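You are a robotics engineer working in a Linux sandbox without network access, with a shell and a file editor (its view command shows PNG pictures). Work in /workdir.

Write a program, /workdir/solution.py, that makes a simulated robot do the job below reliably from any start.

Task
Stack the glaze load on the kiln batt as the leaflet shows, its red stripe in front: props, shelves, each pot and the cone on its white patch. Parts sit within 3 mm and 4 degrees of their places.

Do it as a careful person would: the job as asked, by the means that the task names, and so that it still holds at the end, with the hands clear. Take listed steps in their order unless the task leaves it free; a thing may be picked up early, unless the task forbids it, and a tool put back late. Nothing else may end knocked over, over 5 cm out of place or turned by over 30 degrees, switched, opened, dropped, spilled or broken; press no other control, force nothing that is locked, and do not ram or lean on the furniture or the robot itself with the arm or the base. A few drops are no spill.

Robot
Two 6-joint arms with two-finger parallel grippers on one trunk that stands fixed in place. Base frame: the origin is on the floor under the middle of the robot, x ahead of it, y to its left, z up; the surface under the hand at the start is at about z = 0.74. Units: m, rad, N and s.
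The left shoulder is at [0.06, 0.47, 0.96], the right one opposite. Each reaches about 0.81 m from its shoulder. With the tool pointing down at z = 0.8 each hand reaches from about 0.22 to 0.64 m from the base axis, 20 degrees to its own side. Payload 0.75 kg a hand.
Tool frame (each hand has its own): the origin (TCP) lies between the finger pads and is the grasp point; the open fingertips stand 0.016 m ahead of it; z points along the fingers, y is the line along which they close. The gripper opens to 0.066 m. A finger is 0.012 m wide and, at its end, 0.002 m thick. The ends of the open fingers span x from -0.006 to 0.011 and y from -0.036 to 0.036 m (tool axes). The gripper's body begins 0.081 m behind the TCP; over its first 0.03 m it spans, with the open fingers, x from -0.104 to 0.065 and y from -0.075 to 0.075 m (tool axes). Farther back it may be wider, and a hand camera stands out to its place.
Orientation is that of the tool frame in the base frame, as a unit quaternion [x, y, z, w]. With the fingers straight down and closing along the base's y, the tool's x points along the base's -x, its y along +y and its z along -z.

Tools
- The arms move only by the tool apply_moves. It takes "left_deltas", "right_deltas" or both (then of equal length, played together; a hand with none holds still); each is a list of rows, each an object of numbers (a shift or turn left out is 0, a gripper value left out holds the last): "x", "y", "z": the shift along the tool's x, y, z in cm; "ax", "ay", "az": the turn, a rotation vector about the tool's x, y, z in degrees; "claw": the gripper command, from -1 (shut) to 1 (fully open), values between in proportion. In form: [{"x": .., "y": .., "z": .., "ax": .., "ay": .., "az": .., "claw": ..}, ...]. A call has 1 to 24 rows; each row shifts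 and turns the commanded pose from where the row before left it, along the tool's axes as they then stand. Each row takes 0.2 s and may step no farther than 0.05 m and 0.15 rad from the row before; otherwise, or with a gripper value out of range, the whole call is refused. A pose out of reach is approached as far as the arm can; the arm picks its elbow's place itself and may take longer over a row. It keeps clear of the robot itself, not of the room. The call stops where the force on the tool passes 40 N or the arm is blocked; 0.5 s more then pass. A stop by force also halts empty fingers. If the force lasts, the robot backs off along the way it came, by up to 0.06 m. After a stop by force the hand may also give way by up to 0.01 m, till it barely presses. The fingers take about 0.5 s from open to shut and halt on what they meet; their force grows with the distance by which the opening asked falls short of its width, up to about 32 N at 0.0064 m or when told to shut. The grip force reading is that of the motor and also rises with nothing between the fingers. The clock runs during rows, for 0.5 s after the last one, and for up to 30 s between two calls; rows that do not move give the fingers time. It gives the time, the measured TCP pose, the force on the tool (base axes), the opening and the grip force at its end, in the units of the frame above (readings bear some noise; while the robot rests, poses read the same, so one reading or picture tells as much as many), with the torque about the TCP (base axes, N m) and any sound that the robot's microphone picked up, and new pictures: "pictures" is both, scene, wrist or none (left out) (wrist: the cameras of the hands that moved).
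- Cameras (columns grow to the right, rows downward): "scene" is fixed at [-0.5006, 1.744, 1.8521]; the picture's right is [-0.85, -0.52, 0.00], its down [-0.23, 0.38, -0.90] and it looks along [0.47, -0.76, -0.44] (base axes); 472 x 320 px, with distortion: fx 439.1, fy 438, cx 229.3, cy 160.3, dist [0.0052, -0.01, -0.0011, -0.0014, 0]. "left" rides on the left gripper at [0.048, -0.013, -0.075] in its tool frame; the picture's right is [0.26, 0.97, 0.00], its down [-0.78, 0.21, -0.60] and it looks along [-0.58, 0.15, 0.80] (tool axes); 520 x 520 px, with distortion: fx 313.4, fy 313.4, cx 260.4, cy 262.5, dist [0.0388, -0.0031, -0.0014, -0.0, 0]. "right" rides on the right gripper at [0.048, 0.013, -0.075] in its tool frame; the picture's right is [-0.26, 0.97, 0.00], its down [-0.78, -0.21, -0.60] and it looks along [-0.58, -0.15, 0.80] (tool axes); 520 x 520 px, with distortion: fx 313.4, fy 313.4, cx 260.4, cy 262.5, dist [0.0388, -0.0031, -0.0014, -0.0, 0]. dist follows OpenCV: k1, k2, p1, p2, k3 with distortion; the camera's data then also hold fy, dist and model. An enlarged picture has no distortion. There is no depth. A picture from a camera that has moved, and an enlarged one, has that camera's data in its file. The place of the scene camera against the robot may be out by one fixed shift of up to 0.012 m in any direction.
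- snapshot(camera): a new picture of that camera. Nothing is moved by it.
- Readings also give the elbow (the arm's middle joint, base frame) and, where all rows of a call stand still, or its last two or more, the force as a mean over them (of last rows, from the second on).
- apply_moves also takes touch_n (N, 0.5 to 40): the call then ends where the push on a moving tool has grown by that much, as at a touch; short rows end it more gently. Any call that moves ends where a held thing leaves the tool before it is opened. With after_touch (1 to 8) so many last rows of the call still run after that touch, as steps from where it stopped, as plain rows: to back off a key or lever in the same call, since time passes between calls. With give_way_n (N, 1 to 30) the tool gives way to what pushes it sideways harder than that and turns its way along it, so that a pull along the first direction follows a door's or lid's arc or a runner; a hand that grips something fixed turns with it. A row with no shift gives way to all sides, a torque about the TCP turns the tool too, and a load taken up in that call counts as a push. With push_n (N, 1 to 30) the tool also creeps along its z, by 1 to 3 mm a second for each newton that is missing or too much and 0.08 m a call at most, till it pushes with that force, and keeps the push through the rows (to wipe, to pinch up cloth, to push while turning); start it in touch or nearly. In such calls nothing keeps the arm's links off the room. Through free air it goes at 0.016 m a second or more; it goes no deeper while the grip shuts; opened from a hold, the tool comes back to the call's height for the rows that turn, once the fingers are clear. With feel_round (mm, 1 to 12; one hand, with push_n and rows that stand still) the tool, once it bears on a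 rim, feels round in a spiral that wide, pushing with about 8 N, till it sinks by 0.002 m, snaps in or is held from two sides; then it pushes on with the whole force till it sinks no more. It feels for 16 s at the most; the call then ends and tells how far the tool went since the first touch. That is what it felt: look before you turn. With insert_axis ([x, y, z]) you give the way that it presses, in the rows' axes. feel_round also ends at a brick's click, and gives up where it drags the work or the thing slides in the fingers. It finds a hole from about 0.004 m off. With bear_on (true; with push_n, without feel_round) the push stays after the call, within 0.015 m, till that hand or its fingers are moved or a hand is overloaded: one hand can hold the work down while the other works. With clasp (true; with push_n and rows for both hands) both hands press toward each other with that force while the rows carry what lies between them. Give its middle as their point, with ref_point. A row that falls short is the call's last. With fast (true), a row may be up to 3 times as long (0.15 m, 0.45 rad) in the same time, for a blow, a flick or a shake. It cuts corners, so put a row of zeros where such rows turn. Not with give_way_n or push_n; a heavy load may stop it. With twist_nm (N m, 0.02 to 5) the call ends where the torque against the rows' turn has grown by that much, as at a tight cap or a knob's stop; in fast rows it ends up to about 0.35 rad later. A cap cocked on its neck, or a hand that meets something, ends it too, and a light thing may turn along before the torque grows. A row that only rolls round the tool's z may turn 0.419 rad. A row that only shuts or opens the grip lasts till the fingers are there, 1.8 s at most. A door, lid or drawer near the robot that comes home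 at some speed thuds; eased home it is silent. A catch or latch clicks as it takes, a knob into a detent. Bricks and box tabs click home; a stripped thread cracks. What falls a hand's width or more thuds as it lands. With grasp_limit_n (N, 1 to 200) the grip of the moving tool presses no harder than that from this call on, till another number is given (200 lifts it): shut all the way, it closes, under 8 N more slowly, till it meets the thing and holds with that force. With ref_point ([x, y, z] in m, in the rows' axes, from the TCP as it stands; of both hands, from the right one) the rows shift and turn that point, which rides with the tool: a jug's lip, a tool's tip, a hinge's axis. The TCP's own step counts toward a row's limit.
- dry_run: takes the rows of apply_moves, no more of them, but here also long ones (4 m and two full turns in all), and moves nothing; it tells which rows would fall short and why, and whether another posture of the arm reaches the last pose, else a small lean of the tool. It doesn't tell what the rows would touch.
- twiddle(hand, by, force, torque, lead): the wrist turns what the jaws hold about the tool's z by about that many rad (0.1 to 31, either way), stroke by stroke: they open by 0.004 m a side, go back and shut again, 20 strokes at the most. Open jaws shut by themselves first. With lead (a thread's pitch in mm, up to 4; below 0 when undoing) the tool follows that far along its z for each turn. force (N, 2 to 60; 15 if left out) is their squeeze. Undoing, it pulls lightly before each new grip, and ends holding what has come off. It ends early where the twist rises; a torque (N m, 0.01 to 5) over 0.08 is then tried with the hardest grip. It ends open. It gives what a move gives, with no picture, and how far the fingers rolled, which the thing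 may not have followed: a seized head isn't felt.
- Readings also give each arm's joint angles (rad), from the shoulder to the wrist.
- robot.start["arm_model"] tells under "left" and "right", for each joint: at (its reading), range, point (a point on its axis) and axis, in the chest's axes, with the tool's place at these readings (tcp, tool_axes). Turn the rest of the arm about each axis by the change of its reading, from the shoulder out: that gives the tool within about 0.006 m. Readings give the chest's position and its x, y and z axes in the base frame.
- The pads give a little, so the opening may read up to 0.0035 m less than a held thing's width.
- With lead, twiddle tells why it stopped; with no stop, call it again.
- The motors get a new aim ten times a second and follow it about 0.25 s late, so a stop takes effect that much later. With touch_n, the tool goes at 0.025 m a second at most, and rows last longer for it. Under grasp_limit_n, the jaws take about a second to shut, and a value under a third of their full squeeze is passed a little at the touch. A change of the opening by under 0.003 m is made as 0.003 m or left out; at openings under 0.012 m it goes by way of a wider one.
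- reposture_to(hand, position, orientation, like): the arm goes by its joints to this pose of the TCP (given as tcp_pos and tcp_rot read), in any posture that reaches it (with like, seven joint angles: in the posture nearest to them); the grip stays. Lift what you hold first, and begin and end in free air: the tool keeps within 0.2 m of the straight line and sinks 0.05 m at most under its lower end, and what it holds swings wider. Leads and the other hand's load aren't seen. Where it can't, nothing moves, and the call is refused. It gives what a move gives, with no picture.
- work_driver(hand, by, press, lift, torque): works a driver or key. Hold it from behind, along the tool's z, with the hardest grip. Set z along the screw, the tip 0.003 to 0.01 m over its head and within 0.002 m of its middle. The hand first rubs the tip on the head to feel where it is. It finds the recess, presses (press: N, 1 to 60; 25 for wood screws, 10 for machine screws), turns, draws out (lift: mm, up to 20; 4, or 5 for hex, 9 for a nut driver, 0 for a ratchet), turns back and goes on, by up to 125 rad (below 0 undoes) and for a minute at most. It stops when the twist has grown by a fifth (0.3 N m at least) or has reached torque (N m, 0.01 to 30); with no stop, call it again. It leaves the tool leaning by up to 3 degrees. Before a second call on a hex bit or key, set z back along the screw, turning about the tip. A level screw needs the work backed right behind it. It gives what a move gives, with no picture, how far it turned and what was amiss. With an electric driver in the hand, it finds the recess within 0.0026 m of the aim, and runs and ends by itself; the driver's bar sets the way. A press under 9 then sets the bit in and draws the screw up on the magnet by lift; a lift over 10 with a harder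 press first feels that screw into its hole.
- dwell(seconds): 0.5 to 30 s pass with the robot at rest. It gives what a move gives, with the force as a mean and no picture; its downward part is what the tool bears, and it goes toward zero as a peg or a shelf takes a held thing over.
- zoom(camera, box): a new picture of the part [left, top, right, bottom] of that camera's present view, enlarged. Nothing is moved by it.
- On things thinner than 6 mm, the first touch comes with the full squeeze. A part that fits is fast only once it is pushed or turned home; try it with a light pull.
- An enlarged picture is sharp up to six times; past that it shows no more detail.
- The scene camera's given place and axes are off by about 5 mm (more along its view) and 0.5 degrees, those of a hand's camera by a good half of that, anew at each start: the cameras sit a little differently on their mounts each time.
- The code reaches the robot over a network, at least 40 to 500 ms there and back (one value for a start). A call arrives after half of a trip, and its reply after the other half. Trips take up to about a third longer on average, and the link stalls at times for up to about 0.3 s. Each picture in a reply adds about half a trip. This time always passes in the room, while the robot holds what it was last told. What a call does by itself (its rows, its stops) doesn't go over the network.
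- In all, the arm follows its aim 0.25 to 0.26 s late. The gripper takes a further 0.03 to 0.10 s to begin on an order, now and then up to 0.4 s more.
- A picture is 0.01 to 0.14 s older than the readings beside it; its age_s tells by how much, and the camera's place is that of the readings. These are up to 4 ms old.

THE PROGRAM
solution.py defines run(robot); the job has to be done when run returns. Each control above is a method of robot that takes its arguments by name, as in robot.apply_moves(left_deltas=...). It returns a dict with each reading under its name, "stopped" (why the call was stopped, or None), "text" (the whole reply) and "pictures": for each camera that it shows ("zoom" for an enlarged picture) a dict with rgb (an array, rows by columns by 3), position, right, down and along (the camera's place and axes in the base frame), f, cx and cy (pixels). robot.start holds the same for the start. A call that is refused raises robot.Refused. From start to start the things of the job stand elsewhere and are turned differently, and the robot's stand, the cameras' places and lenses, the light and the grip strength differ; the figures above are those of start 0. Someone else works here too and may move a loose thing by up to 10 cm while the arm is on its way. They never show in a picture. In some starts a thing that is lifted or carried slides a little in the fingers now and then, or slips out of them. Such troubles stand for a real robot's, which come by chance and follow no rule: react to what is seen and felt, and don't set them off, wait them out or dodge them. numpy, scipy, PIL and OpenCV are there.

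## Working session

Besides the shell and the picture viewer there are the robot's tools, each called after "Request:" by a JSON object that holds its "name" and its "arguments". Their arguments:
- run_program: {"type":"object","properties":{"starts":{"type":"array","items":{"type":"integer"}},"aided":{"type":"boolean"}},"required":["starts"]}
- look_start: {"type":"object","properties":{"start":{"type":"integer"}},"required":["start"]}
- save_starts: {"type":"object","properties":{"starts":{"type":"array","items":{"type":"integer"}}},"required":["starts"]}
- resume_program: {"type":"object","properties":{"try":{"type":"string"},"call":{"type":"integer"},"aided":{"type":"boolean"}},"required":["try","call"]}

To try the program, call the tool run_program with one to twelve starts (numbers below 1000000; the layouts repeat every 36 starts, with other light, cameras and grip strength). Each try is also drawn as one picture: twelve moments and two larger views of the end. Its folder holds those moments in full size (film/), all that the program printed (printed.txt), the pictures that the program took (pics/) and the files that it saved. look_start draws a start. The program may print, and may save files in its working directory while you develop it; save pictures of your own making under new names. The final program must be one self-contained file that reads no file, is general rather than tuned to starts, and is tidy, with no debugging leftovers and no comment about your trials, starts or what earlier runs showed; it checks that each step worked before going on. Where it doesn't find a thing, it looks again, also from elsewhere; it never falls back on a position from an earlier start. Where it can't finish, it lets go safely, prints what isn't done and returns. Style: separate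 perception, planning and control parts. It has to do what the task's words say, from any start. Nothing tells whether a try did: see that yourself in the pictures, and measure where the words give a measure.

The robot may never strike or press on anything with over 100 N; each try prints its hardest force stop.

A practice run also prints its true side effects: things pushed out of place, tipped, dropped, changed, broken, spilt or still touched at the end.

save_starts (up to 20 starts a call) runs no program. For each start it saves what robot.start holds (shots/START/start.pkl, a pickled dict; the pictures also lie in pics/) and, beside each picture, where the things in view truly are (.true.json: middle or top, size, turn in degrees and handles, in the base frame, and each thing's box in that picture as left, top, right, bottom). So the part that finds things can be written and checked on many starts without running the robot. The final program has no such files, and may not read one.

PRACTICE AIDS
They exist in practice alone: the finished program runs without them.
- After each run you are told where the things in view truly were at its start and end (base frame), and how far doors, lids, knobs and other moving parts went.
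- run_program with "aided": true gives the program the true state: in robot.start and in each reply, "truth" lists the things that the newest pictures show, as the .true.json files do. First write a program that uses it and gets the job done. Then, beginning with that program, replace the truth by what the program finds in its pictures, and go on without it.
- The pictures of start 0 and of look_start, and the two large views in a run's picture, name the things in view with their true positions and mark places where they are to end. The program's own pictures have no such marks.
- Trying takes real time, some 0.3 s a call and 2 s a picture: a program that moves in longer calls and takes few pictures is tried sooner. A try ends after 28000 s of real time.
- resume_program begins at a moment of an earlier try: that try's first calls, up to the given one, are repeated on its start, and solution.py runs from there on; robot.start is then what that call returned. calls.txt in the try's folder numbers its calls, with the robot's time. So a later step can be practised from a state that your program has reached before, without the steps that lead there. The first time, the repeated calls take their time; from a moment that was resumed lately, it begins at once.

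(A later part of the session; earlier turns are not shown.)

```bash
cd /workdir; ls; ls src tmp runs | head -100; wc -l src/*.py; cat build.sh
```

```text
build.sh
pics
runs
shots
solution.py
src
start0
tmp
runs:
002_start1
004_start0
005_start7
006_start7
007_start7
008_start14
008_start3
008_start7
009_start3
010_start11
010_start13
010_start22
010_start24
010_start30
010_start33
010_start4
010_start6
010_start8
010_start9
011_start7

src:
00_head.py
10_shapes.py
11_dims.py
20_view.py
30_belief.py
40_eyes.py

tmp:
a.png
arm_exp.py
b.png
base_exp.py
bfit.py
cal.py
dbg.py
exp11.py
fing.py
fing2.py
kin.py
lag.py
lib.py
m2.py
mont.py
o1.txt
o2.txt
plotj.py
prof.pkl
prof.py
prof2.py
prof3.py
shapefit.py
t1.py
t2.py
t3.py
t4.py
tr.py
x.py
  173 src/00_head.py
  218 src/10_shapes.py
   72 src/11_dims.py
  208 src/20_view.py
  196 src/30_belief.py
  291 src/40_eyes.py
 1158 total
#!/bin/sh
# ./build.sh -> tmp/lib.py only ; ./build.sh final -> solution.py ; ./build.sh FILE -> solution.py + FILE appended
cd /workdir; cat src/*.py > tmp/lib.py
if [ "$1" = final ]; then cp tmp/lib.py solution.py; elif [ -n "$1" ]; then cat tmp/lib.py "$@" > solution.py; fi
```

```bash
cd /workdir; cat src/00_head.py src/10_shapes.py src/11_dims.py
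```

```text
"""Stack the glaze load on the kiln batt as its leaflet shows.

The file has five parts: geometry, the things of the job, perception, planning and control.
Lengths are in metres, angles in radians, and poses are 4 x 4 matrices.
"""
import itertools
from dataclasses import dataclass, field
from functools import cached_property, lru_cache

import cv2
import numpy as np
from scipy import ndimage
from scipy.spatial import ConvexHull
from scipy.spatial.transform import Rotation

MM = 0.001
DEG = np.pi / 180
UP = np.array([0.0, 0.0, 1.0])
HANDS = ("left", "right")


# ======================================================================================
# Geometry
# ======================================================================================

def pose(position=(0, 0, 0), rotation=None):
    matrix = np.eye(4)
    matrix[:3, 3] = position
    if rotation is not None:
        matrix[:3, :3] = rotation
    return matrix


def turn(axis, angle):
    """Rotation about the axis "x", "y" or "z"."""
    c, s = np.cos(angle), np.sin(angle)
    rows = {"x": [[1, 0, 0], [0, c, -s], [0, s, c]],
            "y": [[c, 0, s], [0, 1, 0], [-s, 0, c]],
            "z": [[c, -s, 0], [s, c, 0], [0, 0, 1]]}
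    return np.array(rows[axis], float)


def flat_pose(x, y, z, yaw=0.0):
    return pose((x, y, z), turn("z", yaw))


def inverse(matrix):
    rotation = matrix[:3, :3].T
    return pose(-rotation @ matrix[:3, 3], rotation)


def carry(matrix, points):
    return np.asarray(points) @ matrix[:3, :3].T + matrix[:3, 3]


def shifted(matrix, shift):
    return pose(matrix[:3, 3] + shift, matrix[:3, :3])


def from_twist(twist):
    """Pose from a shift and a rotation vector."""
    return pose(twist[:3], cv2.Rodrigues(np.array(twist[3:], float))[0])


def to_twist(matrix):
    return np.r_[matrix[:3, 3], Rotation.from_matrix(matrix[:3, :3]).as_rotvec()]


def adjoint(matrix):
    """Takes a small twist from the pose's own frame to its parent's frame."""
    rotation, out = matrix[:3, :3], np.zeros((6, 6))
    out[:3, :3] = out[3:, 3:] = rotation
    out[:3, 3:] = np.cross(matrix[:3, 3], rotation.T).T
    return out


def blend(first, second, share):
    return first @ from_twist(share * to_twist(inverse(first) @ second))


def dot(first, second):
    return np.einsum("...i,...i->...", first, second)


def unit(vectors):
    return vectors / np.sqrt(dot(vectors, vectors) + 1e-24)[..., None]


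def wrap(angle, period=2 * np.pi):
    return (angle + period / 2) % period - period / 2


def yaw_of(matrix):
    return np.arctan2(matrix[1, 0], matrix[0, 0])


def tilt_of(matrix):
    return np.arccos(np.clip(matrix[2, 2], -1, 1))


def tool_rotation(heading, lean=0.0):
    """Fingers down, then leant so that they point toward the heading; they close level."""
    return turn("z", heading) @ turn("y", np.pi - lean)


class Kinematics:
    """One arm: a base turn, a shoulder, an elbow and a spherical wrist."""

    LOW = np.array([-1.3, -1.2, 0.36, -1.9, 0.22, -2.85])
    HIGH = np.array([1.3, 1.20, 2.70, 1.9, 2.12, 2.85])

    def __init__(self, model, chest):
        joints = [0, 1, 3, 4, 5, 6]
        points, axes = np.array(model["point"])[joints], np.array(model["axis"])[joints]
        mirror = np.sign(axes[0, 2])
        self.signs = np.array([mirror, 1, 1, mirror, 1, mirror])
        self.joints = joints
        self.shoulder = points[1] + chest
        upper = points[2] - points[1]
        self.upper = np.linalg.norm(upper)
        self.crank = np.arccos(upper[2] / self.upper) - model["at"][1]
        self.fore = np.linalg.norm(points[4] - points[2])
        self.hand = np.linalg.norm(np.array(model["tcp"]) - points[4])

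    def frames(self, angles):
        """The tool's pose, with a point on each joint's axis and the axes themselves."""
        base = turn("z", angles[0])
        elbow = self.shoulder + base @ turn("y", angles[1] + self.crank)[:, 2] * self.upper
        fore = base @ turn("y", angles[1] + angles[2])
        wrist = elbow + fore[:, 2] * self.fore
        rolled = fore @ turn("z", angles[3])
        tool = rolled @ turn("y", angles[4]) @ turn("z", angles[5])
        points = np.array([self.shoulder, self.shoulder, elbow, wrist, wrist, wrist])
        axes = np.array([UP, base[:, 1], base[:, 1], fore[:, 2], rolled[:, 1], tool[:, 2]])
        return pose(wrist + tool[:, 2] * self.hand, tool), points, axes

    def forward(self, angles):
        return self.frames(angles)[0]

    def jacobian(self, angles, point=None):
        """Shift of a point on the tool and turn of the tool (base axes) for each joint."""
        tool, points, axes = self.frames(angles)
        point = tool[:3, 3] if point is None else point
        return np.vstack([np.cross(axes, point - points).T, axes.T])

    def solve(self, tool):
        """Joint angles with the elbow up, or None where the wrist can't get there."""
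        wrist = tool[:3, 3] - tool[:3, 2] * self.hand - self.shoulder
        span = np.linalg.norm(wrist)
        cosine = (span ** 2 - self.upper ** 2 - self.fore ** 2) / (2 * self.upper * self.fore)
        if abs(cosine) > 1:
            return None
        bend = np.arccos(cosine)
        rise = np.arctan2(self.fore * np.sin(bend), self.upper + self.fore * cosine)
        base = np.arctan2(wrist[1], wrist[0])
        shoulder = np.arccos(wrist[2] / span) - rise - self.crank
        elbow = bend + self.crank
        rest = (turn("z", base) @ turn("y", shoulder + elbow)).T @ tool[:3, :3]
        return np.array([base, shoulder, elbow, np.arctan2(rest[1, 2], rest[0, 2]),
                         np.arccos(np.clip(rest[2, 2], -1, 1)),
                         np.arctan2(rest[2, 1], -rest[2, 0])])

    def margin(self, angles):
        """How far the joints stay from their limits; below zero the posture is no good."""
        return -1.0 if angles is None else min((angles - self.LOW).min(), (self.HIGH - angles).min())

    def read(self, reply, hand):
        """Motor angles from a reply, sharpened by the finer reading of the tool's place."""
        angles = np.array(reply[f"{hand}_joint angles"])[self.joints] * self.signs
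        jacobian = self.jacobian(angles)[:3] / (0.1 * MM)
        miss = (reply[f"{hand}_tcp_pos"] - self.forward(angles)[:3, 3]) / (0.1 * MM)
        return angles + np.linalg.solve(jacobian.T @ jacobian + np.eye(6) / 0.0006 ** 2,
                                        jacobian.T @ miss)


# ======================================================================================
# The things of the job
# ======================================================================================

# How an edge shows in a picture.
UNSEEN, FAINT, INNER, PLAIN, WHITE, RED, DARK, GLAZE = range(8)
EDGE_STEP = 1 * MM


def ridge(points, tangents, outward, faces, outline, crease):
    """Table of edge points. An edge is an outline where just one of its faces is turned to the eye."""
    columns = [points, tangents, outward, faces[0], faces[1]]
    table = np.hstack([np.broadcast_to(column, points.shape) for column in columns])
    return np.column_stack([table, np.tile([outline, crease], (len(points), 1))])


def along_line(start, end):
    count = max(1, round(np.linalg.norm(end - start) / EDGE_STEP))
    return start + np.outer((np.arange(count) + 0.5) / count, end - start), unit(end - start)


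def spokes(count, phase=0.0):
    angles = (np.arange(count) + phase) * 2 * np.pi / count
    return np.column_stack([np.cos(angles), np.sin(angles), np.zeros(count)])


def drawn_ring(centre, radius, kind):
    """A circle on a level face; sizes in mm."""
    outward = spokes(round(2 * np.pi * radius * MM / EDGE_STEP))
    return ridge((centre + radius * outward) * MM, np.cross(UP, outward), outward, (UP, UP), UNSEEN, kind)


def drawn_polygon(corners, face, kind):
    """A polygon on a flat face; sizes in mm."""
    corners = np.array(corners) * MM
    tables = []
    for start, end in zip(corners, np.roll(corners, -1, axis=0)):
        points, tangent = along_line(start, end)
        tables.append(ridge(points, tangent, unit(points.mean(0) - corners.mean(0)), (face, face), UNSEEN, kind))
    return np.vstack(tables)


def box_corners(xs, ys, zs):
    return list(itertools.product(xs, ys, zs))


class Convex:
    """The convex hull of some corners, given in mm."""

    def __init__(self, corners, outline=UNSEEN, crease=UNSEEN):
        self.corners = np.array(corners, float) * MM
        planes = ConvexHull(self.corners).equations
        self.planes = planes[np.unique(planes.round(6), axis=0, return_index=True)[1]]
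        self.kinds = outline, crease

    @cached_property
    def ridges(self):
        touches = np.abs(self.heights(self.corners)) < 1e-7
        tables = []
        for first, second in itertools.combinations(range(len(self.corners)), 2):
            faces = self.planes[touches[first] & touches[second], :3]
            if len(faces) == 2:
                points, tangent = along_line(self.corners[first], self.corners[second])
                rests = points[:, 2].max() == 0 and self.kinds[0] == PLAIN
                kinds = (FAINT, UNSEEN) if rests else self.kinds
                tables.append(ridge(points, tangent, unit(faces.sum(0)), faces, *kinds))
        return np.vstack(tables)

    def heights(self, points):
        return points @ self.planes[:, :3].T + self.planes[:, 3]

    def distance(self, points):
        """Signed distance from the surface; near corners it errs on the short side."""
        return self.heights(points).max(-1)

    def chord(self, eye, points, margin):
        """Where each line from a point (0) to the eye (1) enters and leaves the hull."""
        rates = (eye - points) @ self.planes[:, :3].T
        rates[rates == 0] = 1e-12
        crossings = (margin - self.heights(points)) / rates
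        return (np.where(rates < 0, crossings, 0).max(1, initial=0),
                np.where(rates > 0, crossings, 1).min(1, initial=1))

    def hides(self, eye, points, margin):
        enter, leave = self.chord(eye, points, margin)
        return enter < leave


class Lathe:
    """A solid turned about an upright axis.

    The profile lists (radius, height, crease) in mm from foot to top. Below the height `bare`
    the solid is unglazed.
    """

    FACETS = 48
    CELL = 0.2 * MM
    RIM = 20 * MM

    def __init__(self, profile, outline, at=(0, 0, 0), bare=0.0):
        profile = np.array(profile, float)
        self.profile = np.vstack([[0, profile[0, 1]], profile[:, :2], [0, profile[-1, 1]]]) * MM
        self.creases, self.outline, self.bare = profile[:, 2], outline, bare * MM
        self.at = np.array(at, float) * MM
        radius, low, high = profile[:, 0].max(), profile[0, 1], profile[-1, 1]
        self.bounds = Convex(np.array(box_corners((-radius, radius), (-radius, radius), (low, high))) + at)

    @cached_property
    def ridges(self):
        steps = np.diff(self.profile, axis=0)
        normals = unit(np.column_stack([steps[:, 1], -steps[:, 0]]))

        def spun(vector, outward):
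            return vector[0] * outward + vector[1] * UP

        tables = []
        for index, corner in enumerate(self.profile[1:-1]):
            below, above = normals[index], normals[index + 1]
            convex = below[0] * above[1] > below[1] * above[0]
            outline = UNSEEN if not convex else self.outline if corner[1] >= self.bare else FAINT
            outward = spokes(max(8, round(2 * np.pi * corner[0] / EDGE_STEP)))
            facing = -UP if self.creases[index] == GLAZE else 0 * UP
            tables.append(ridge(self.at + spun(corner, outward), np.cross(UP, outward),
                                unit(spun(below + above, outward) + 3 * facing),
                                (spun(below, outward), spun(above, outward)), outline, self.creases[index]))
        meridians = zip(spokes(self.FACETS), spokes(self.FACETS, -0.5), spokes(self.FACETS, 0.5))
        for outward, before, after in meridians:
            for start, end, normal in zip(self.profile[1:-2], self.profile[2:-1], normals[1:-1]):
                points, tangent = along_line(spun(start, outward), spun(end, outward))
                outline = self.outline if start[1] >= self.bare else FAINT
                tables.append(ridge(self.at + points, tangent, spun(normal, outward),
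                                    (spun(normal, before), spun(normal, after)), outline, UNSEEN))
        return np.vstack(tables)

    @cached_property
    def table(self):
        """Signed distances over a grid of radii and heights."""
        radii = np.arange(0, self.profile[:, 0].max() + self.RIM, self.CELL)
        heights = np.arange(-self.RIM, self.profile[:, 1].max() + self.RIM, self.CELL)
        rising = self.profile[:, 1] + 1e-9 * np.arange(len(self.profile))
        inside = radii[:, None] < np.interp(heights, rising, self.profile[:, 0])
        return (ndimage.distance_transform_edt(~inside) - ndimage.distance_transform_edt(inside)) * self.CELL

    def distance(self, points):
        local = points - self.at
        cells = np.array([np.hypot(local[..., 0], local[..., 1]), local[..., 2] + self.RIM]) / self.CELL + 0.5
        return self.table[tuple(np.clip(cell.astype(int), 0, size - 1)
                                for cell, size in zip(cells, self.table.shape))]

    def hides(self, eye, points, margin):
        enter, leave = self.bounds.chord(eye, points, margin)
        hidden = enter < leave
        if not hidden.any():
            return hidden
        shares = np.linspace(enter[hidden], leave[hidden], 24)[..., None]
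        hidden[hidden] = self.distance(points[hidden] + shares * (eye - points[hidden])).min(0) < margin
        return hidden


class Shape:
    """Solid parts with what is drawn on them. The origin is the middle of the foot, z is up."""

    def __init__(self, parts, drawings=()):
        self.parts = parts
        self.drawings = list(drawings)

    @cached_property
    def ridges(self):
        return np.vstack([part.ridges for part in self.parts] + self.drawings)

    @cached_property
    def skin(self):
        """Points on the surface, about 4 mm apart."""
        points = [part.ridges[:, :3] for part in self.parts]
        for part in self.parts:
            if isinstance(part, Convex):
                spans = zip(part.corners.min(0), part.corners.max(0))
                grid = np.array(box_corners(*[np.linspace(a, b, int((b - a) / 0.008) + 2) for a, b in spans]))
                points.append(grid[np.abs(part.distance(grid)) < 1e-6])
        points = np.vstack(points)
        return points[np.unique((points / (4 * MM)).round(), axis=0, return_index=True)[1]]

    @cached_property
    def height(self):
        return self.ridges[:, 2].max()

    @cached_property
    def radius(self):
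        return np.hypot(*self.ridges[:, :2].T).max()

    @property
    def middle(self):
        return UP * self.height / 2

    def distance(self, points):
        return np.min([part.distance(points) for part in self.parts], axis=0)

    def hides(self, eye, points, margin):
        return np.any([part.hides(eye, points, margin) for part in self.parts], axis=0)

    def edges(self, eye, count):
        """Up to `count` edge points that show from the eye, as rows of the ridge table, and their kinds."""
        table = self.ridges
        toward = eye - table[:, :3]
        first, second = dot(toward, table[:, 9:12]) > 0, dot(toward, table[:, 12:15]) > 0
        kinds = np.where(first != second, table[:, 15], np.where(first, table[:, 16], UNSEEN)).astype(int)
        rows = np.flatnonzero(kinds)
        rows = rows[np.linspace(0, len(rows) - 1, min(count, len(rows))).astype(int)]
        rows = rows[~self.hides(eye, table[rows, :3], -0.4 * MM)]
        outlines = rows[(first != second)[rows] & (kinds[rows] == GLAZE)]
        if len(outlines):
            aside = unit(np.cross(table[outlines, 3:6], toward[outlines]))
            aside *= np.sign((aside * table[outlines, 6:9]).sum(1, keepdims=True))
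            behind = table[outlines, :3] + 2 * MM * aside - toward[outlines]
            kinds[outlines[self.hides(eye, behind, 0)]] = INNER
        return table[rows], kinds[rows]


TABLE_Z = 0.74
BATT_TOP, SHELF_TOP, PROP_TOP, PEG_HEIGHT, LID_SEAT = 14.0, 10.0, 56.0, 7.5, 28.0
ROW, PEG_SIDE, PATCH_SIDE, PATCH_RADIUS = 34.0, 74.0, 31.0, 21.0
PEG = [(6, 0, UNSEEN), (6, 5.2, UNSEEN), (4.5, PEG_HEIGHT, PLAIN)]
PEG_SPOTS = list(itertools.product((ROW, -ROW), (PEG_SIDE, -PEG_SIDE)))

BOARD = Shape([Convex(box_corners((-155, 155), (-380, 380), (0, 12)), PLAIN, PLAIN)])
BATT = Shape([Convex(box_corners((-67.5, 67.5), (-92.5, 92.5), (0, BATT_TOP)), FAINT, FAINT)]
             + [Lathe(PEG, PLAIN, (x, y, BATT_TOP)) for x, y in PEG_SPOTS],
             [drawn_ring((x, 0, BATT_TOP), PATCH_RADIUS, WHITE) for x in (ROW, -ROW)]
             + [drawn_polygon([(-66, -45, BATT_TOP), (-66, 45, BATT_TOP),
                               (-60, 45, BATT_TOP), (-60, -45, BATT_TOP)], UP, RED)])
SHELF = Shape([Convex(box_corners((-28, 28), (-93, 93), (0, SHELF_TOP)), PLAIN, PLAIN)],
              [drawn_ring((0, y, SHELF_TOP), PATCH_RADIUS, WHITE) for y in (PATCH_SIDE, -PATCH_SIDE)]
              + [drawn_ring((0, y, SHELF_TOP), 6.7, DARK) for y in (PEG_SIDE, -PEG_SIDE)])
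PROP = Shape([Lathe([(14, 0, UNSEEN), (14, 6, UNSEEN), (11.5, 11, UNSEEN), (11.5, 45, UNSEEN),
                     (14, 50, UNSEEN), (14, PROP_TOP, PLAIN)], PLAIN),
              Lathe(PEG, PLAIN, (0, 0, PROP_TOP))])
CUP = Shape([Lathe([(18.4, 0, UNSEEN), (21.4, 5.5, GLAZE), (24.9, 12.5, UNSEEN), (26, 43.5, UNSEEN),
                    (24.5, 44, UNSEEN)], GLAZE, bare=5.4)], [drawn_ring((0, 0, 43.7), 22.9, DARK)])
VASE = Shape([Lathe([(15.5, 0, UNSEEN), (18, 5, GLAZE), (21.3, 12, UNSEEN), (21.4, 33.6, UNSEEN),
                     (10.9, 53, UNSEEN), (9.6, 62, UNSEEN), (12.1, 68.4, UNSEEN), (10.5, 70, UNSEEN)],
                    GLAZE, bare=4.9)])
INK_POT = Shape([Lathe([(20.2, 0, UNSEEN), (23, 5.2, GLAZE), (22.8, 26, UNSEEN), (19.8, 34, UNSEEN)],
                       GLAZE, bare=5.1)], [drawn_ring((0, 0, 34), 17, DARK)])
LID = Shape([Lathe([(14, 0, UNSEEN), (16, 3, UNSEEN), (16, 6.3, UNSEEN), (21.5, 6.3, UNSEEN), (21.5, 9.5, PLAIN),
                    (7, 12.4, UNSEEN), (6.9, 20.2, UNSEEN), (8, 21.5, UNSEEN), (6, 25.5, UNSEEN)],
                   GLAZE, bare=6.2)])
CONE = Shape([Lathe([(14, 0, UNSEEN), (14, 8.3, UNSEEN)], GLAZE),
              Convex([radius * turn("z", -np.pi / 2) @ spoke + (0, -lean, z) for spoke in spokes(3)
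                      for radius, lean, z in ((9.7, 0, 8.3), (2, 5.3, 58))], GLAZE, PLAIN)])


FLATS = {BOARD: 12 * MM, BATT: BATT_TOP * MM, SHELF: SHELF_TOP * MM}
# The tilts, other than upright, in which a loose thing comes to rest.
RESTING_TILTS = {PROP: (90,), CUP: (88, 180), VASE: (90,), INK_POT: (90, 180), LID: (135,), CONE: (99,)}


def blade(side, opening, back):
    """One finger in the tool frame, from its tip to `back` mm behind the TCP."""
    corners = []
    for z in (16, -back):
        run = (16 - z) / 38
        inner, outer = opening / 2 + 3.4 * run, opening / 2 + 1.7 + 15.1 * run
        corners += box_corners((-1.5 - 13 * run, 8.4 + 8.1 * run), (side * inner, side * outer), (z,))
    return Convex(corners, DARK)


@lru_cache(maxsize=None)
def fingers(opening):
    """Both fingers with their brackets, for an opening in mm."""
    brackets = [Convex(box_corners((-28, 30), (side * opening / 2, side * (opening / 2 + 38)), (-81, -49)))
                for side in (1, -1)]
    return Shape([blade(1, opening, 60), blade(-1, opening, 60)] + brackets)


FINGERTIPS = Shape([blade(1, 66, 22), blade(-1, 66, 22)])
HAND_BODY = Shape([Convex(box_corners((-106, 67), (-76, 76), (-150, -81))),
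                   Convex(box_corners((-45, 45), (-45, 45), (-245, -150))),
                   Convex(box_corners((35, 72), (-38, 38), (-100, -66)))])


@dataclass(eq=False)
class Thing:
    """One part of the load. Its pose is in the base frame, or in the tool frame while a hand holds it."""
    name: str
    shape: Shape
    glaze: str = None
    pose: np.ndarray = None
    holder: str = None
```

```bash
cd /workdir; cat src/20_view.py src/30_belief.py
```

```text
# ======================================================================================
# Perception
# ======================================================================================

class View:
    """A picture of a hand's camera, with the readings that go with it."""

    def __init__(self, picture, hand, angles, opening):
        self.hand, self.angles, self.opening = hand, angles, opening
        self.rgb = picture["rgb"]
        self.focal = np.array([picture["f"], picture.get("fy", picture["f"])])
        self.centre = np.array([picture["cx"], picture["cy"]])
        self.bend = np.array(picture.get("dist", np.zeros(5)), float)
        self.size = np.array(self.rgb.shape[1::-1])
        self.wood = None
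        self.likenesses = {}

    @cached_property
    def smooth(self):
        return cv2.GaussianBlur(self.rgb.astype(np.float32), (0, 0), 0.8)

    @cached_property
    def grain(self):
        """The colour step between near pixels that noise and texture alone bring about."""
        return float(np.median(np.linalg.norm(self.smooth[2::4, ::4] - self.smooth[:-2:4, ::4], axis=2)))

    @cached_property
    def lit(self):
        """False on and beside the black fingers."""
        return cv2.dilate(cv2.inRange(self.smooth, (0, 0, 0), (52, 52, 52)), np.ones((5, 5))) == 0

    @cached_property
    def tint(self):
        return tints(cv2.blur(self.smooth, (3, 3))) - self.wood

    def likeness(self, colour):
        """How much each pixel looks like a glaze, a white patch or, for None, bare clay; about 0 to 1."""
        if colour not in self.likenesses:
            if colour is None:
                clay = self.tint @ np.float32(CLAY_TINT) / 0.045
                image = clay.clip(-0.6, 1.5) * (np.abs(clay) < 2.2)
            elif colour == "white":
                image = (self.tint @ np.float32(unit(np.array(TINTS["white"]))) / 0.15).clip(-1, 1.5)
            else:
                cells = (self.tint * 50 + 50.5).clip(0, 100).astype(int)
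                image = NEAREST_TINT[cells[..., 0], cells[..., 1]] == list(TINTS).index(colour)
            self.likenesses[colour] = (image * self.lit).astype(np.float32)
        return self.likenesses[colour]

    @cached_property
    def grooves(self):
        """For each pixel the direction of its edge, as a doubled angle; longer where it is clearer."""
        gx, gy = (cv2.Sobel(self.smooth, -1, dx, 1 - dx) / 4 for dx in (1, 0))
        xx, yy, xy = dot(gx, gx), dot(gy, gy), dot(gx, gy)
        doubled = np.dstack([xx - yy, 2 * xy]) * (self.lit / (xx + yy + (8 + 2 * self.grain) ** 2))[..., None]
        return cv2.GaussianBlur(doubled.astype(np.float32), (0, 0), 1.0)

    def project(self, points):
        """Pixels of points in the camera's frame."""
        depth = np.maximum(points[..., 2], 1e-3)
        x, y = (points[..., 0] / depth).clip(-2, 2), (points[..., 1] / depth).clip(-2, 2)
        square = x * x + y * y
        k1, k2, p1, p2, k3 = self.bend
        scale = 1 + square * (k1 + square * (k2 + square * k3)) + 2 * (p2 * x + p1 * y)
        return np.stack([(x * scale + p2 * square) * self.focal[0] + self.centre[0],
                         (y * scale + p1 * square) * self.focal[1] + self.centre[1]], axis=-1)

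    def rays(self, pixels):
        """Directions of pixels in the camera's frame."""
        flat = ((np.asarray(pixels, float) - self.centre) / self.focal).reshape(-1, 1, 2)
        flat = cv2.undistortPoints(flat, np.eye(3), self.bend)[:, 0]
        return unit(np.column_stack([flat, np.ones(len(flat))]))

    def within(self, pixels, border=3):
        return ((pixels > border) & (pixels < self.size - 1 - border)).all(-1)

    def colours(self, pixels):
        return cv2.remap(self.smooth, pixels.astype(np.float32), None, cv2.INTER_LINEAR,
                         borderMode=cv2.BORDER_REPLICATE)


# Tints as they differ from the table's wood.
TINTS = {"green": (-0.27, -0.09), "yellow": (0.02, -0.32), "orange": (0.37, -0.18), "red": (0.42, 0.0),
         "pink": (0.19, 0.17), "purple": (0.10, 0.42), "blue": (-0.23, 0.37), "white": (-0.12, 0.17),
         "wood": (0.0, 0.0), "pale wood": (-0.06, 0.07), "dark wood": (0.10, -0.12)}
CLAY_TINT = (-0.83, -0.56)
NEAREST_TINT = np.argmin([np.hypot(*(np.mgrid[-50:51, -50:51] / 50 - np.reshape(centre, (2, 1, 1))))
                          for centre in TINTS.values()], axis=0)


def tints(colours):
    """Colours without their brightness: red and blue against green, as logarithms."""
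    logs = np.log(colours + 12)
    return np.stack([logs[..., 0] - logs[..., 1], logs[..., 2] - logs[..., 1]], axis=-1)


@dataclass
class Fit:
    """A shape laid over the edges of a picture."""
    pose: np.ndarray
    information: np.ndarray = field(default_factory=lambda: np.zeros((6, 6)))
    matched: float = 0.0
    expected: float = 0.0

    @property
    def share(self):
        return self.matched / max(self.expected, 1e-9)


class EdgeFitter:
    """Finds the pose of a shape in a view from the edges near where it is expected."""

    WEIGHTS = np.array([0, 0.15, 0.5, 0.6, 1, 1, 0.6, 1])
    STEPS = np.array([1, 6, 8, 10, 10, 16, 16, 12])
    POINTS = 260

    def __init__(self, view, shape, glaze, blockers):
        self.view, self.shape, self.glaze, self.blockers = view, shape, glaze, blockers
        self.toward = np.zeros((len(self.WEIGHTS), 2))
        self.toward[[WHITE, RED, GLAZE]] = unit(np.array([TINTS["white"], TINTS["red"], TINTS.get(glaze, (0, 0))]))

    def expected_edges(self, placed):
        """Edge points in the shape's frame, their kinds, and their pixels and outward normals."""
        table, kinds = self.shape.edges(inverse(placed)[:3, 3], self.POINTS)
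        points = carry(placed, table[:, :3])
        pixels = self.view.project(points)
        sides = np.cross(table[:, 3:6] @ placed[:3, :3].T, unit(points))
        keep = self.view.within(pixels) & (np.linalg.norm(sides, axis=1) > 0.2)
        for shape, into, margin in self.blockers:
            keep[keep] = ~shape.hides(into[:3, 3], carry(into, points[keep]), margin)
        outward = np.sign((sides * (table[:, 6:9] @ placed[:3, :3].T)).sum(1, keepdims=True))
        return table[keep, :3], kinds[keep], pixels[keep], unit(sides[:, :2] * outward)[keep]

    def search(self, pixels, normals, kinds, reach):
        """The best edge within reach along each normal: its offset and how clear it is, 0 to 1."""
        offsets = np.arange(-reach - 2, reach + 3.0)
        lines = pixels[:, None] + offsets[:, None] * normals[:, None]
        aside = 1.5 * normals[:, None, ::-1] * (1, -1)
        before, middle, after = (self.view.colours(lines + side * aside) for side in (-1, 0, 1))
        colours = (before + middle + after) / 3
        inner, outer = colours[:, :-2], colours[:, 2:]
        strength = np.linalg.norm(inner - outer, axis=2)
        shades = (tints(colours) - self.view.wood) @ self.toward.T
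        shades = shades[np.arange(len(kinds)), :, kinds]
        fitting = (shades[:, :-2] - shades[:, 2:]) / 0.03
        fitting[kinds == GLAZE] = np.minimum(fitting, shades[:, :-2] / 0.05 - 0.5)[kinds == GLAZE]
        fitting[kinds == DARK] = (outer - inner)[kinds == DARK].sum(2) > 0
        fitting[kinds <= PLAIN] = np.minimum(inner.max(2), outer.max(2))[kinds <= PLAIN] > 45
        slant = np.linalg.norm(before - after, axis=2)[:, 1:-1] - 1.5 * self.view.grain
        fitting = fitting.clip(0, 1) * (1.5 - 2 * slant / (strength + 1)).clip(0, 1)
        peak = (strength[:, 1:-1] >= strength[:, :-2]) & (strength[:, 1:-1] > strength[:, 2:])
        clear = (strength - 1.5 * self.view.grain).clip(0) / self.STEPS[kinds, None] * fitting
        clear = clear[:, 1:-1] * peak
        best = (np.tanh(clear / 3) * np.exp(-(offsets[2:-2] / reach) ** 2)).argmax(1)
        rows = np.arange(len(best))
        before, top, after = (strength[rows, best + shift] for shift in range(3))
        fine = (0.5 * (before - after) / np.minimum(before - 2 * top + after, -1e-6)).clip(-0.5, 0.5)
        return offsets[best + 2] + fine, clear[rows, best].clip(0, 1)

    def scan(self, placed, shifts, coloured=True):
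        """How well the picture's edges and colours agree with the shape for each of many shifts."""
        points, kinds, _, normals = (column[::4] for column in self.expected_edges(placed))
        if len(points) < 6:
            return np.zeros(len(shifts))
        pixels = self.view.project(carry(placed, points) + shifts[:, None])

        def sampled(image, offset=0.0):
            spots = (pixels + offset * normals).astype(np.float32)
            return cv2.remap(image, spots, None, cv2.INTER_LINEAR).reshape(len(shifts), -1)

        weights = self.WEIGHTS[kinds] / (self.WEIGHTS[kinds].sum() + 6)
        across, down = normals.T
        doubled = np.column_stack([across ** 2 - down ** 2, 2 * across * down]) * weights[:, None]
        agreement = sampled(self.view.grooves) @ doubled.ravel()
        if coloured:
            colour = self.view.likeness(self.glaze)
            agreement += 0.6 * (sampled(colour, -3) - sampled(colour, 3)) @ (weights * (kinds != INNER))
        return agreement

    def slopes(self, placed, points, normals):
        """How each edge point moves along its normal with a twist of the shape."""
        seen = carry(placed, points)
        plane = np.column_stack([normals, -(normals * seen[:, :2]).sum(1) / seen[:, 2]])
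        plane = (plane * self.view.focal[0] / seen[:, 2:]) @ placed[:3, :3]
        return np.hstack([plane, np.cross(points, plane)])

    def fit(self, expected, spread, guess=None, reaches=(8, 5, 3, 2, 2)):
        """The best pose, given the expected one in the camera's frame and its covariance."""
        placed, firmness = expected if guess is None else guess, np.linalg.inv(spread)
        for reach in reaches:
            points, kinds, pixels, normals = self.expected_edges(placed)
            if len(points) < 12:
                return Fit(placed)
            offsets, clear = self.search(pixels, normals, kinds, reach)
            slopes = self.slopes(placed, points, normals)
            span = np.sqrt(np.linalg.det(np.cov(pixels.T)) + 1) ** 0.5
            trust = self.WEIGHTS[kinds] * min(1.0, span / 40, 120 / len(points)) * 3 / reach ** 0.5
            away, step = to_twist(inverse(expected) @ placed), np.zeros(6)
            for tolerance in (0.7, 0.4, 0.25):
                misses = offsets - slopes @ step
                weights = trust * clear / (1 + (misses / (tolerance * reach)) ** 2) ** 1.5
                information = slopes.T @ (slopes * weights[:, None])
                step = np.linalg.solve(information + firmness, slopes.T @ (weights * offsets) - firmness @ away)
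            placed = placed @ from_twist(step)
        matched = self.WEIGHTS[kinds] * clear * np.exp(-((offsets - slopes @ step) / 1.2) ** 2)
        return Fit(placed, information, matched.sum(), self.WEIGHTS[kinds].sum())


class ArmModel:
    """Turns motor angles into the true poses of a tool and its camera.

    The errors are: an offset for each joint, the sag of three joints under the arm's weight, the
    load on the tool, a shift of the whole arm, the camera's mount, and a small rest that changes
    from posture to posture.
    """

    BENDS, LOAD, SHIFT, MOUNT, REST = slice(0, 10), 9, slice(10, 13), slice(13, 19), slice(19, 25)
    SPREAD = np.r_[np.array([0.9, 0.45, 0.55, 2.7, 2.0, 2.7, 0.35, 0.4, 0.35]) * DEG, 1e-3, [1.0 * MM] * 3,
                   [2.5 * MM] * 3, [0.35 * DEG] * 3, [0.3 * MM] * 3, [0.08 * DEG] * 3]

    def __init__(self, start, hand):
        self.kinematics = Kinematics(start["arm_model"][hand], np.array(start["chest position"]))
        picture = start["pictures"][hand]
        axes = Rotation.from_matrix(np.array([picture[key] for key in ("right", "down", "along")]).T)
        tool = self.kinematics.forward(self.kinematics.read(start, hand))
        self.given_mount = inverse(tool) @ pose(picture["position"], axes.as_matrix())
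        self.errors = np.zeros(len(self.SPREAD))

    def bend_slopes(self, angles):
        """How each joint's true angle depends on the first group of errors."""
        tool, points, axes = self.kinematics.frames(angles)
        masses = np.array([(points[1] + points[2]) / 2, (points[2] + points[3]) / 2,
                           carry(tool, (-0.01, 0, -0.11)), tool[:3, 3]])
        levers = np.cross(masses[:, None] - points, -UP)
        levers = (levers * axes).sum(2)
        slopes = np.eye(6, 10)
        slopes[1, 6] = levers[:3, 1] @ (0.8, 0.75, 1) / 0.7
        slopes[2, 7] = levers[1:3, 2] @ (0.75, 1) / 0.4
        slopes[[3, 4], 8] = levers[2, [3, 4]] / 0.09
        slopes[:, self.LOAD] = levers[3] * (0, 0.1, 0.1, 0.3, 0.3, 0) * DEG
        return slopes

    def true_angles(self, angles):
        return angles + self.bend_slopes(angles) @ self.errors[self.BENDS]

    def tool(self, angles):
        tool = self.kinematics.forward(self.true_angles(angles))
        return shifted(tool, self.errors[self.SHIFT]) @ from_twist(self.errors[self.REST])

    @property
    def mount(self):
        return self.given_mount @ from_twist(self.errors[self.MOUNT])

    def camera(self, angles):
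        return self.tool(angles) @ self.mount

    def motor_angles(self, tool):
        """The motor angles that bring the tool to a pose, or None."""
        bare = shifted(tool @ inverse(from_twist(self.errors[self.REST])), -self.errors[self.SHIFT])
        wanted = angles = self.kinematics.solve(bare)
        if wanted is not None:
            for _ in range(2):
                angles = wanted - self.bend_slopes(angles) @ self.errors[self.BENDS]
        return angles

    def camera_slopes(self, angles):
        """How the camera's pose, as a twist in its own frame, depends on all errors."""
        back = self.tool(angles)[:3, :3].T
        joints = self.kinematics.jacobian(self.true_angles(angles)) @ self.bend_slopes(angles)
        slopes = np.zeros((6, len(self.errors)))
        slopes[:, self.BENDS] = np.vstack([back @ joints[:3], back @ joints[3:]])
        slopes[:3, self.SHIFT] = back
        slopes[:, self.REST] = np.eye(6)
        slopes = adjoint(inverse(self.mount)) @ slopes
        slopes[:, self.MOUNT] = np.eye(6)
        return slopes


def spread_of(placed, shift, tilt, spin, pivot=(0, 0, 0)):
    """Covariance of a pose's own twist, from spreads along its parent's axes about a point of its own."""
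    into = adjoint(pose(pivot, placed[:3, :3].T))
    return into @ np.diag(np.r_[np.broadcast_to(shift, 3), tilt, tilt, spin] ** 2) @ into.T


class Belief:
    """An extended Kalman filter over the errors of both arms and the poses of all things."""

    def __init__(self, start, things):
        self.things = things
        self.arms = {hand: ArmModel(start, hand) for hand in HANDS}
        self.tips = {hand: Thing("fingertips", FINGERTIPS, holder=hand) for hand in HANDS}
        owners = [*HANDS, *self.tips.values(), *things]
        ends = np.cumsum([len(ArmModel.SPREAD)] * 2 + [6] * (len(owners) - 2))
        self.slots = {owner: np.arange(begin, end) for owner, begin, end in zip(owners, [0, *ends], ends)}
        self.covariance = np.eye(ends[-1])
        self.last_view = dict.fromkeys(HANDS)
        for hand in HANDS:
            self.unlink(self.slots[hand], np.diag(ArmModel.SPREAD ** 2))
            self.put(self.tips[hand], pose(), np.diag([0.2 * MM] * 3 + [0.3 * DEG] * 3) ** 2, hand)

    def unlink(self, slots, spread):
        self.covariance[slots] = self.covariance[:, slots] = 0
        self.covariance[np.ix_(slots, slots)] = spread

    def put(self, thing, placed, spread, holder=None):
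        """Start afresh with a thing's pose."""
        thing.pose, thing.holder = placed, holder
        self.unlink(self.slots[thing], spread)

    def loosen(self, thing, spread):
        self.covariance[np.ix_(self.slots[thing], self.slots[thing])] += spread

    def change_load(self, hand, spread):
        self.arms[hand].errors[ArmModel.LOAD] = 0
        self.unlink(self.slots[hand][[ArmModel.LOAD]], spread ** 2)

    def camera(self, view):
        return self.arms[view.hand].camera(view.angles)

    def turn_to(self, view):
        """The posture's own small error carries over to the next view only if that is near."""
        last = self.last_view[view.hand]
        if last is not view and last is not None:
            kept = 0.9 * np.exp(-np.abs(view.angles - last.angles).max() / 0.2)
            slots = self.slots[view.hand][ArmModel.REST]
            self.arms[view.hand].errors[ArmModel.REST] *= kept
            self.covariance[slots] *= kept
            self.covariance[:, slots] *= kept
            self.covariance[slots, slots] += (1 - kept ** 2) * ArmModel.SPREAD[ArmModel.REST] ** 2
        self.last_view[view.hand] = view

    def seen_from(self, view, thing):
        """The thing's expected pose in the camera's frame."""
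        return inverse(self.arms[view.hand].mount if thing.holder else self.camera(view)) @ thing.pose

    def slopes(self, view, thing):
        """How that pose depends on the filter's state."""
        camera = self.arms[view.hand].camera_slopes(view.angles)
        if thing.holder:
            camera[:, :ArmModel.MOUNT.start] = camera[:, ArmModel.REST] = 0
        slopes = np.zeros((6, len(self.covariance)))
        slopes[:, self.slots[view.hand]] = -adjoint(inverse(self.seen_from(view, thing))) @ camera
        slopes[:, self.slots[thing]] = np.eye(6)
        return slopes

    def spread_in(self, view, thing):
        slopes = self.slopes(view, thing)
        return slopes @ self.covariance @ slopes.T

    def accept(self, view, thing, fit):
        """Take a fit into the filter."""
        slopes = self.slopes(view, thing)
        link = self.covariance @ slopes.T
        spread = slopes @ link
        change = link @ np.linalg.solve(spread, to_twist(inverse(self.seen_from(view, thing)) @ fit.pose))
        self.covariance -= link @ np.linalg.solve(np.eye(6) + fit.information @ spread, fit.information) @ link.T
        self.covariance = (self.covariance + self.covariance.T) / 2
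        for owner, slots in self.slots.items():
            if owner in HANDS:
                self.arms[owner].errors += change[slots]
            elif owner.pose is not None:
                owner.pose = owner.pose @ from_twist(change[slots])

    def fitter(self, view, thing, placed):
        """An edge fitter for a thing at about this pose in the camera's frame; it knows what is in the way."""
        blockers = [] if thing.shape is FINGERTIPS else [
            (fingers(round(view.opening / MM)), self.arms[view.hand].mount, 0.8 * MM)]
        ray = unit(carry(placed, thing.shape.middle))
        into_camera = {None: inverse(self.camera(view)), view.hand: inverse(self.arms[view.hand].mount)}
        for other in self.things:
            if other is thing or other.pose is None or other.holder not in into_camera:
                continue
            seen = into_camera[other.holder] @ other.pose
            aside = np.linalg.norm(np.cross(carry(seen, other.shape.middle), ray))
            if aside < thing.shape.radius + other.shape.radius + 0.05 and other.shape is not BOARD:
                blockers.append((other.shape, inverse(seen), -1.0 * MM if other.shape in FLATS else 1.0 * MM))
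        return EdgeFitter(view, thing.shape, thing.glaze, blockers)

    def camera_spread(self, view, placed):
        """Covariance that the camera's own uncertainty gives a pose seen by it."""
        slots = self.slots[view.hand]
        slopes = adjoint(inverse(placed)) @ self.arms[view.hand].camera_slopes(view.angles)
        return slopes @ self.covariance[np.ix_(slots, slots)] @ slopes.T

    def standing(self):
        return [thing for thing in self.things if thing.pose is not None and not thing.holder]

    def floor(self, points, ceiling=np.inf, without=None):
        """Height of the top flat surface at each point, of those that are under the ceiling."""
        heights = np.full(len(points), TABLE_Z)
        for flat in self.standing():
            if flat.shape in FLATS and flat is not without:
                top = flat.pose[2, 3] + FLATS[flat.shape]
                local = carry(inverse(flat.pose), np.column_stack([points[:, :2], np.full(len(points), top)]))
                over = (np.abs(local[:, :2]) < flat.shape.parts[0].corners.max(0)[:2]).all(1)
                heights[over & (heights < top) & (top < ceiling)] = top
        return heights

    def rested(self, thing, placed, ceiling=np.inf):
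        """The pose raised or lowered till the thing touches what is under it."""
        skin = carry(placed, thing.shape.skin)
        return shifted(placed, UP * (self.floor(skin, ceiling, thing) - skin[:, 2]).max())
```

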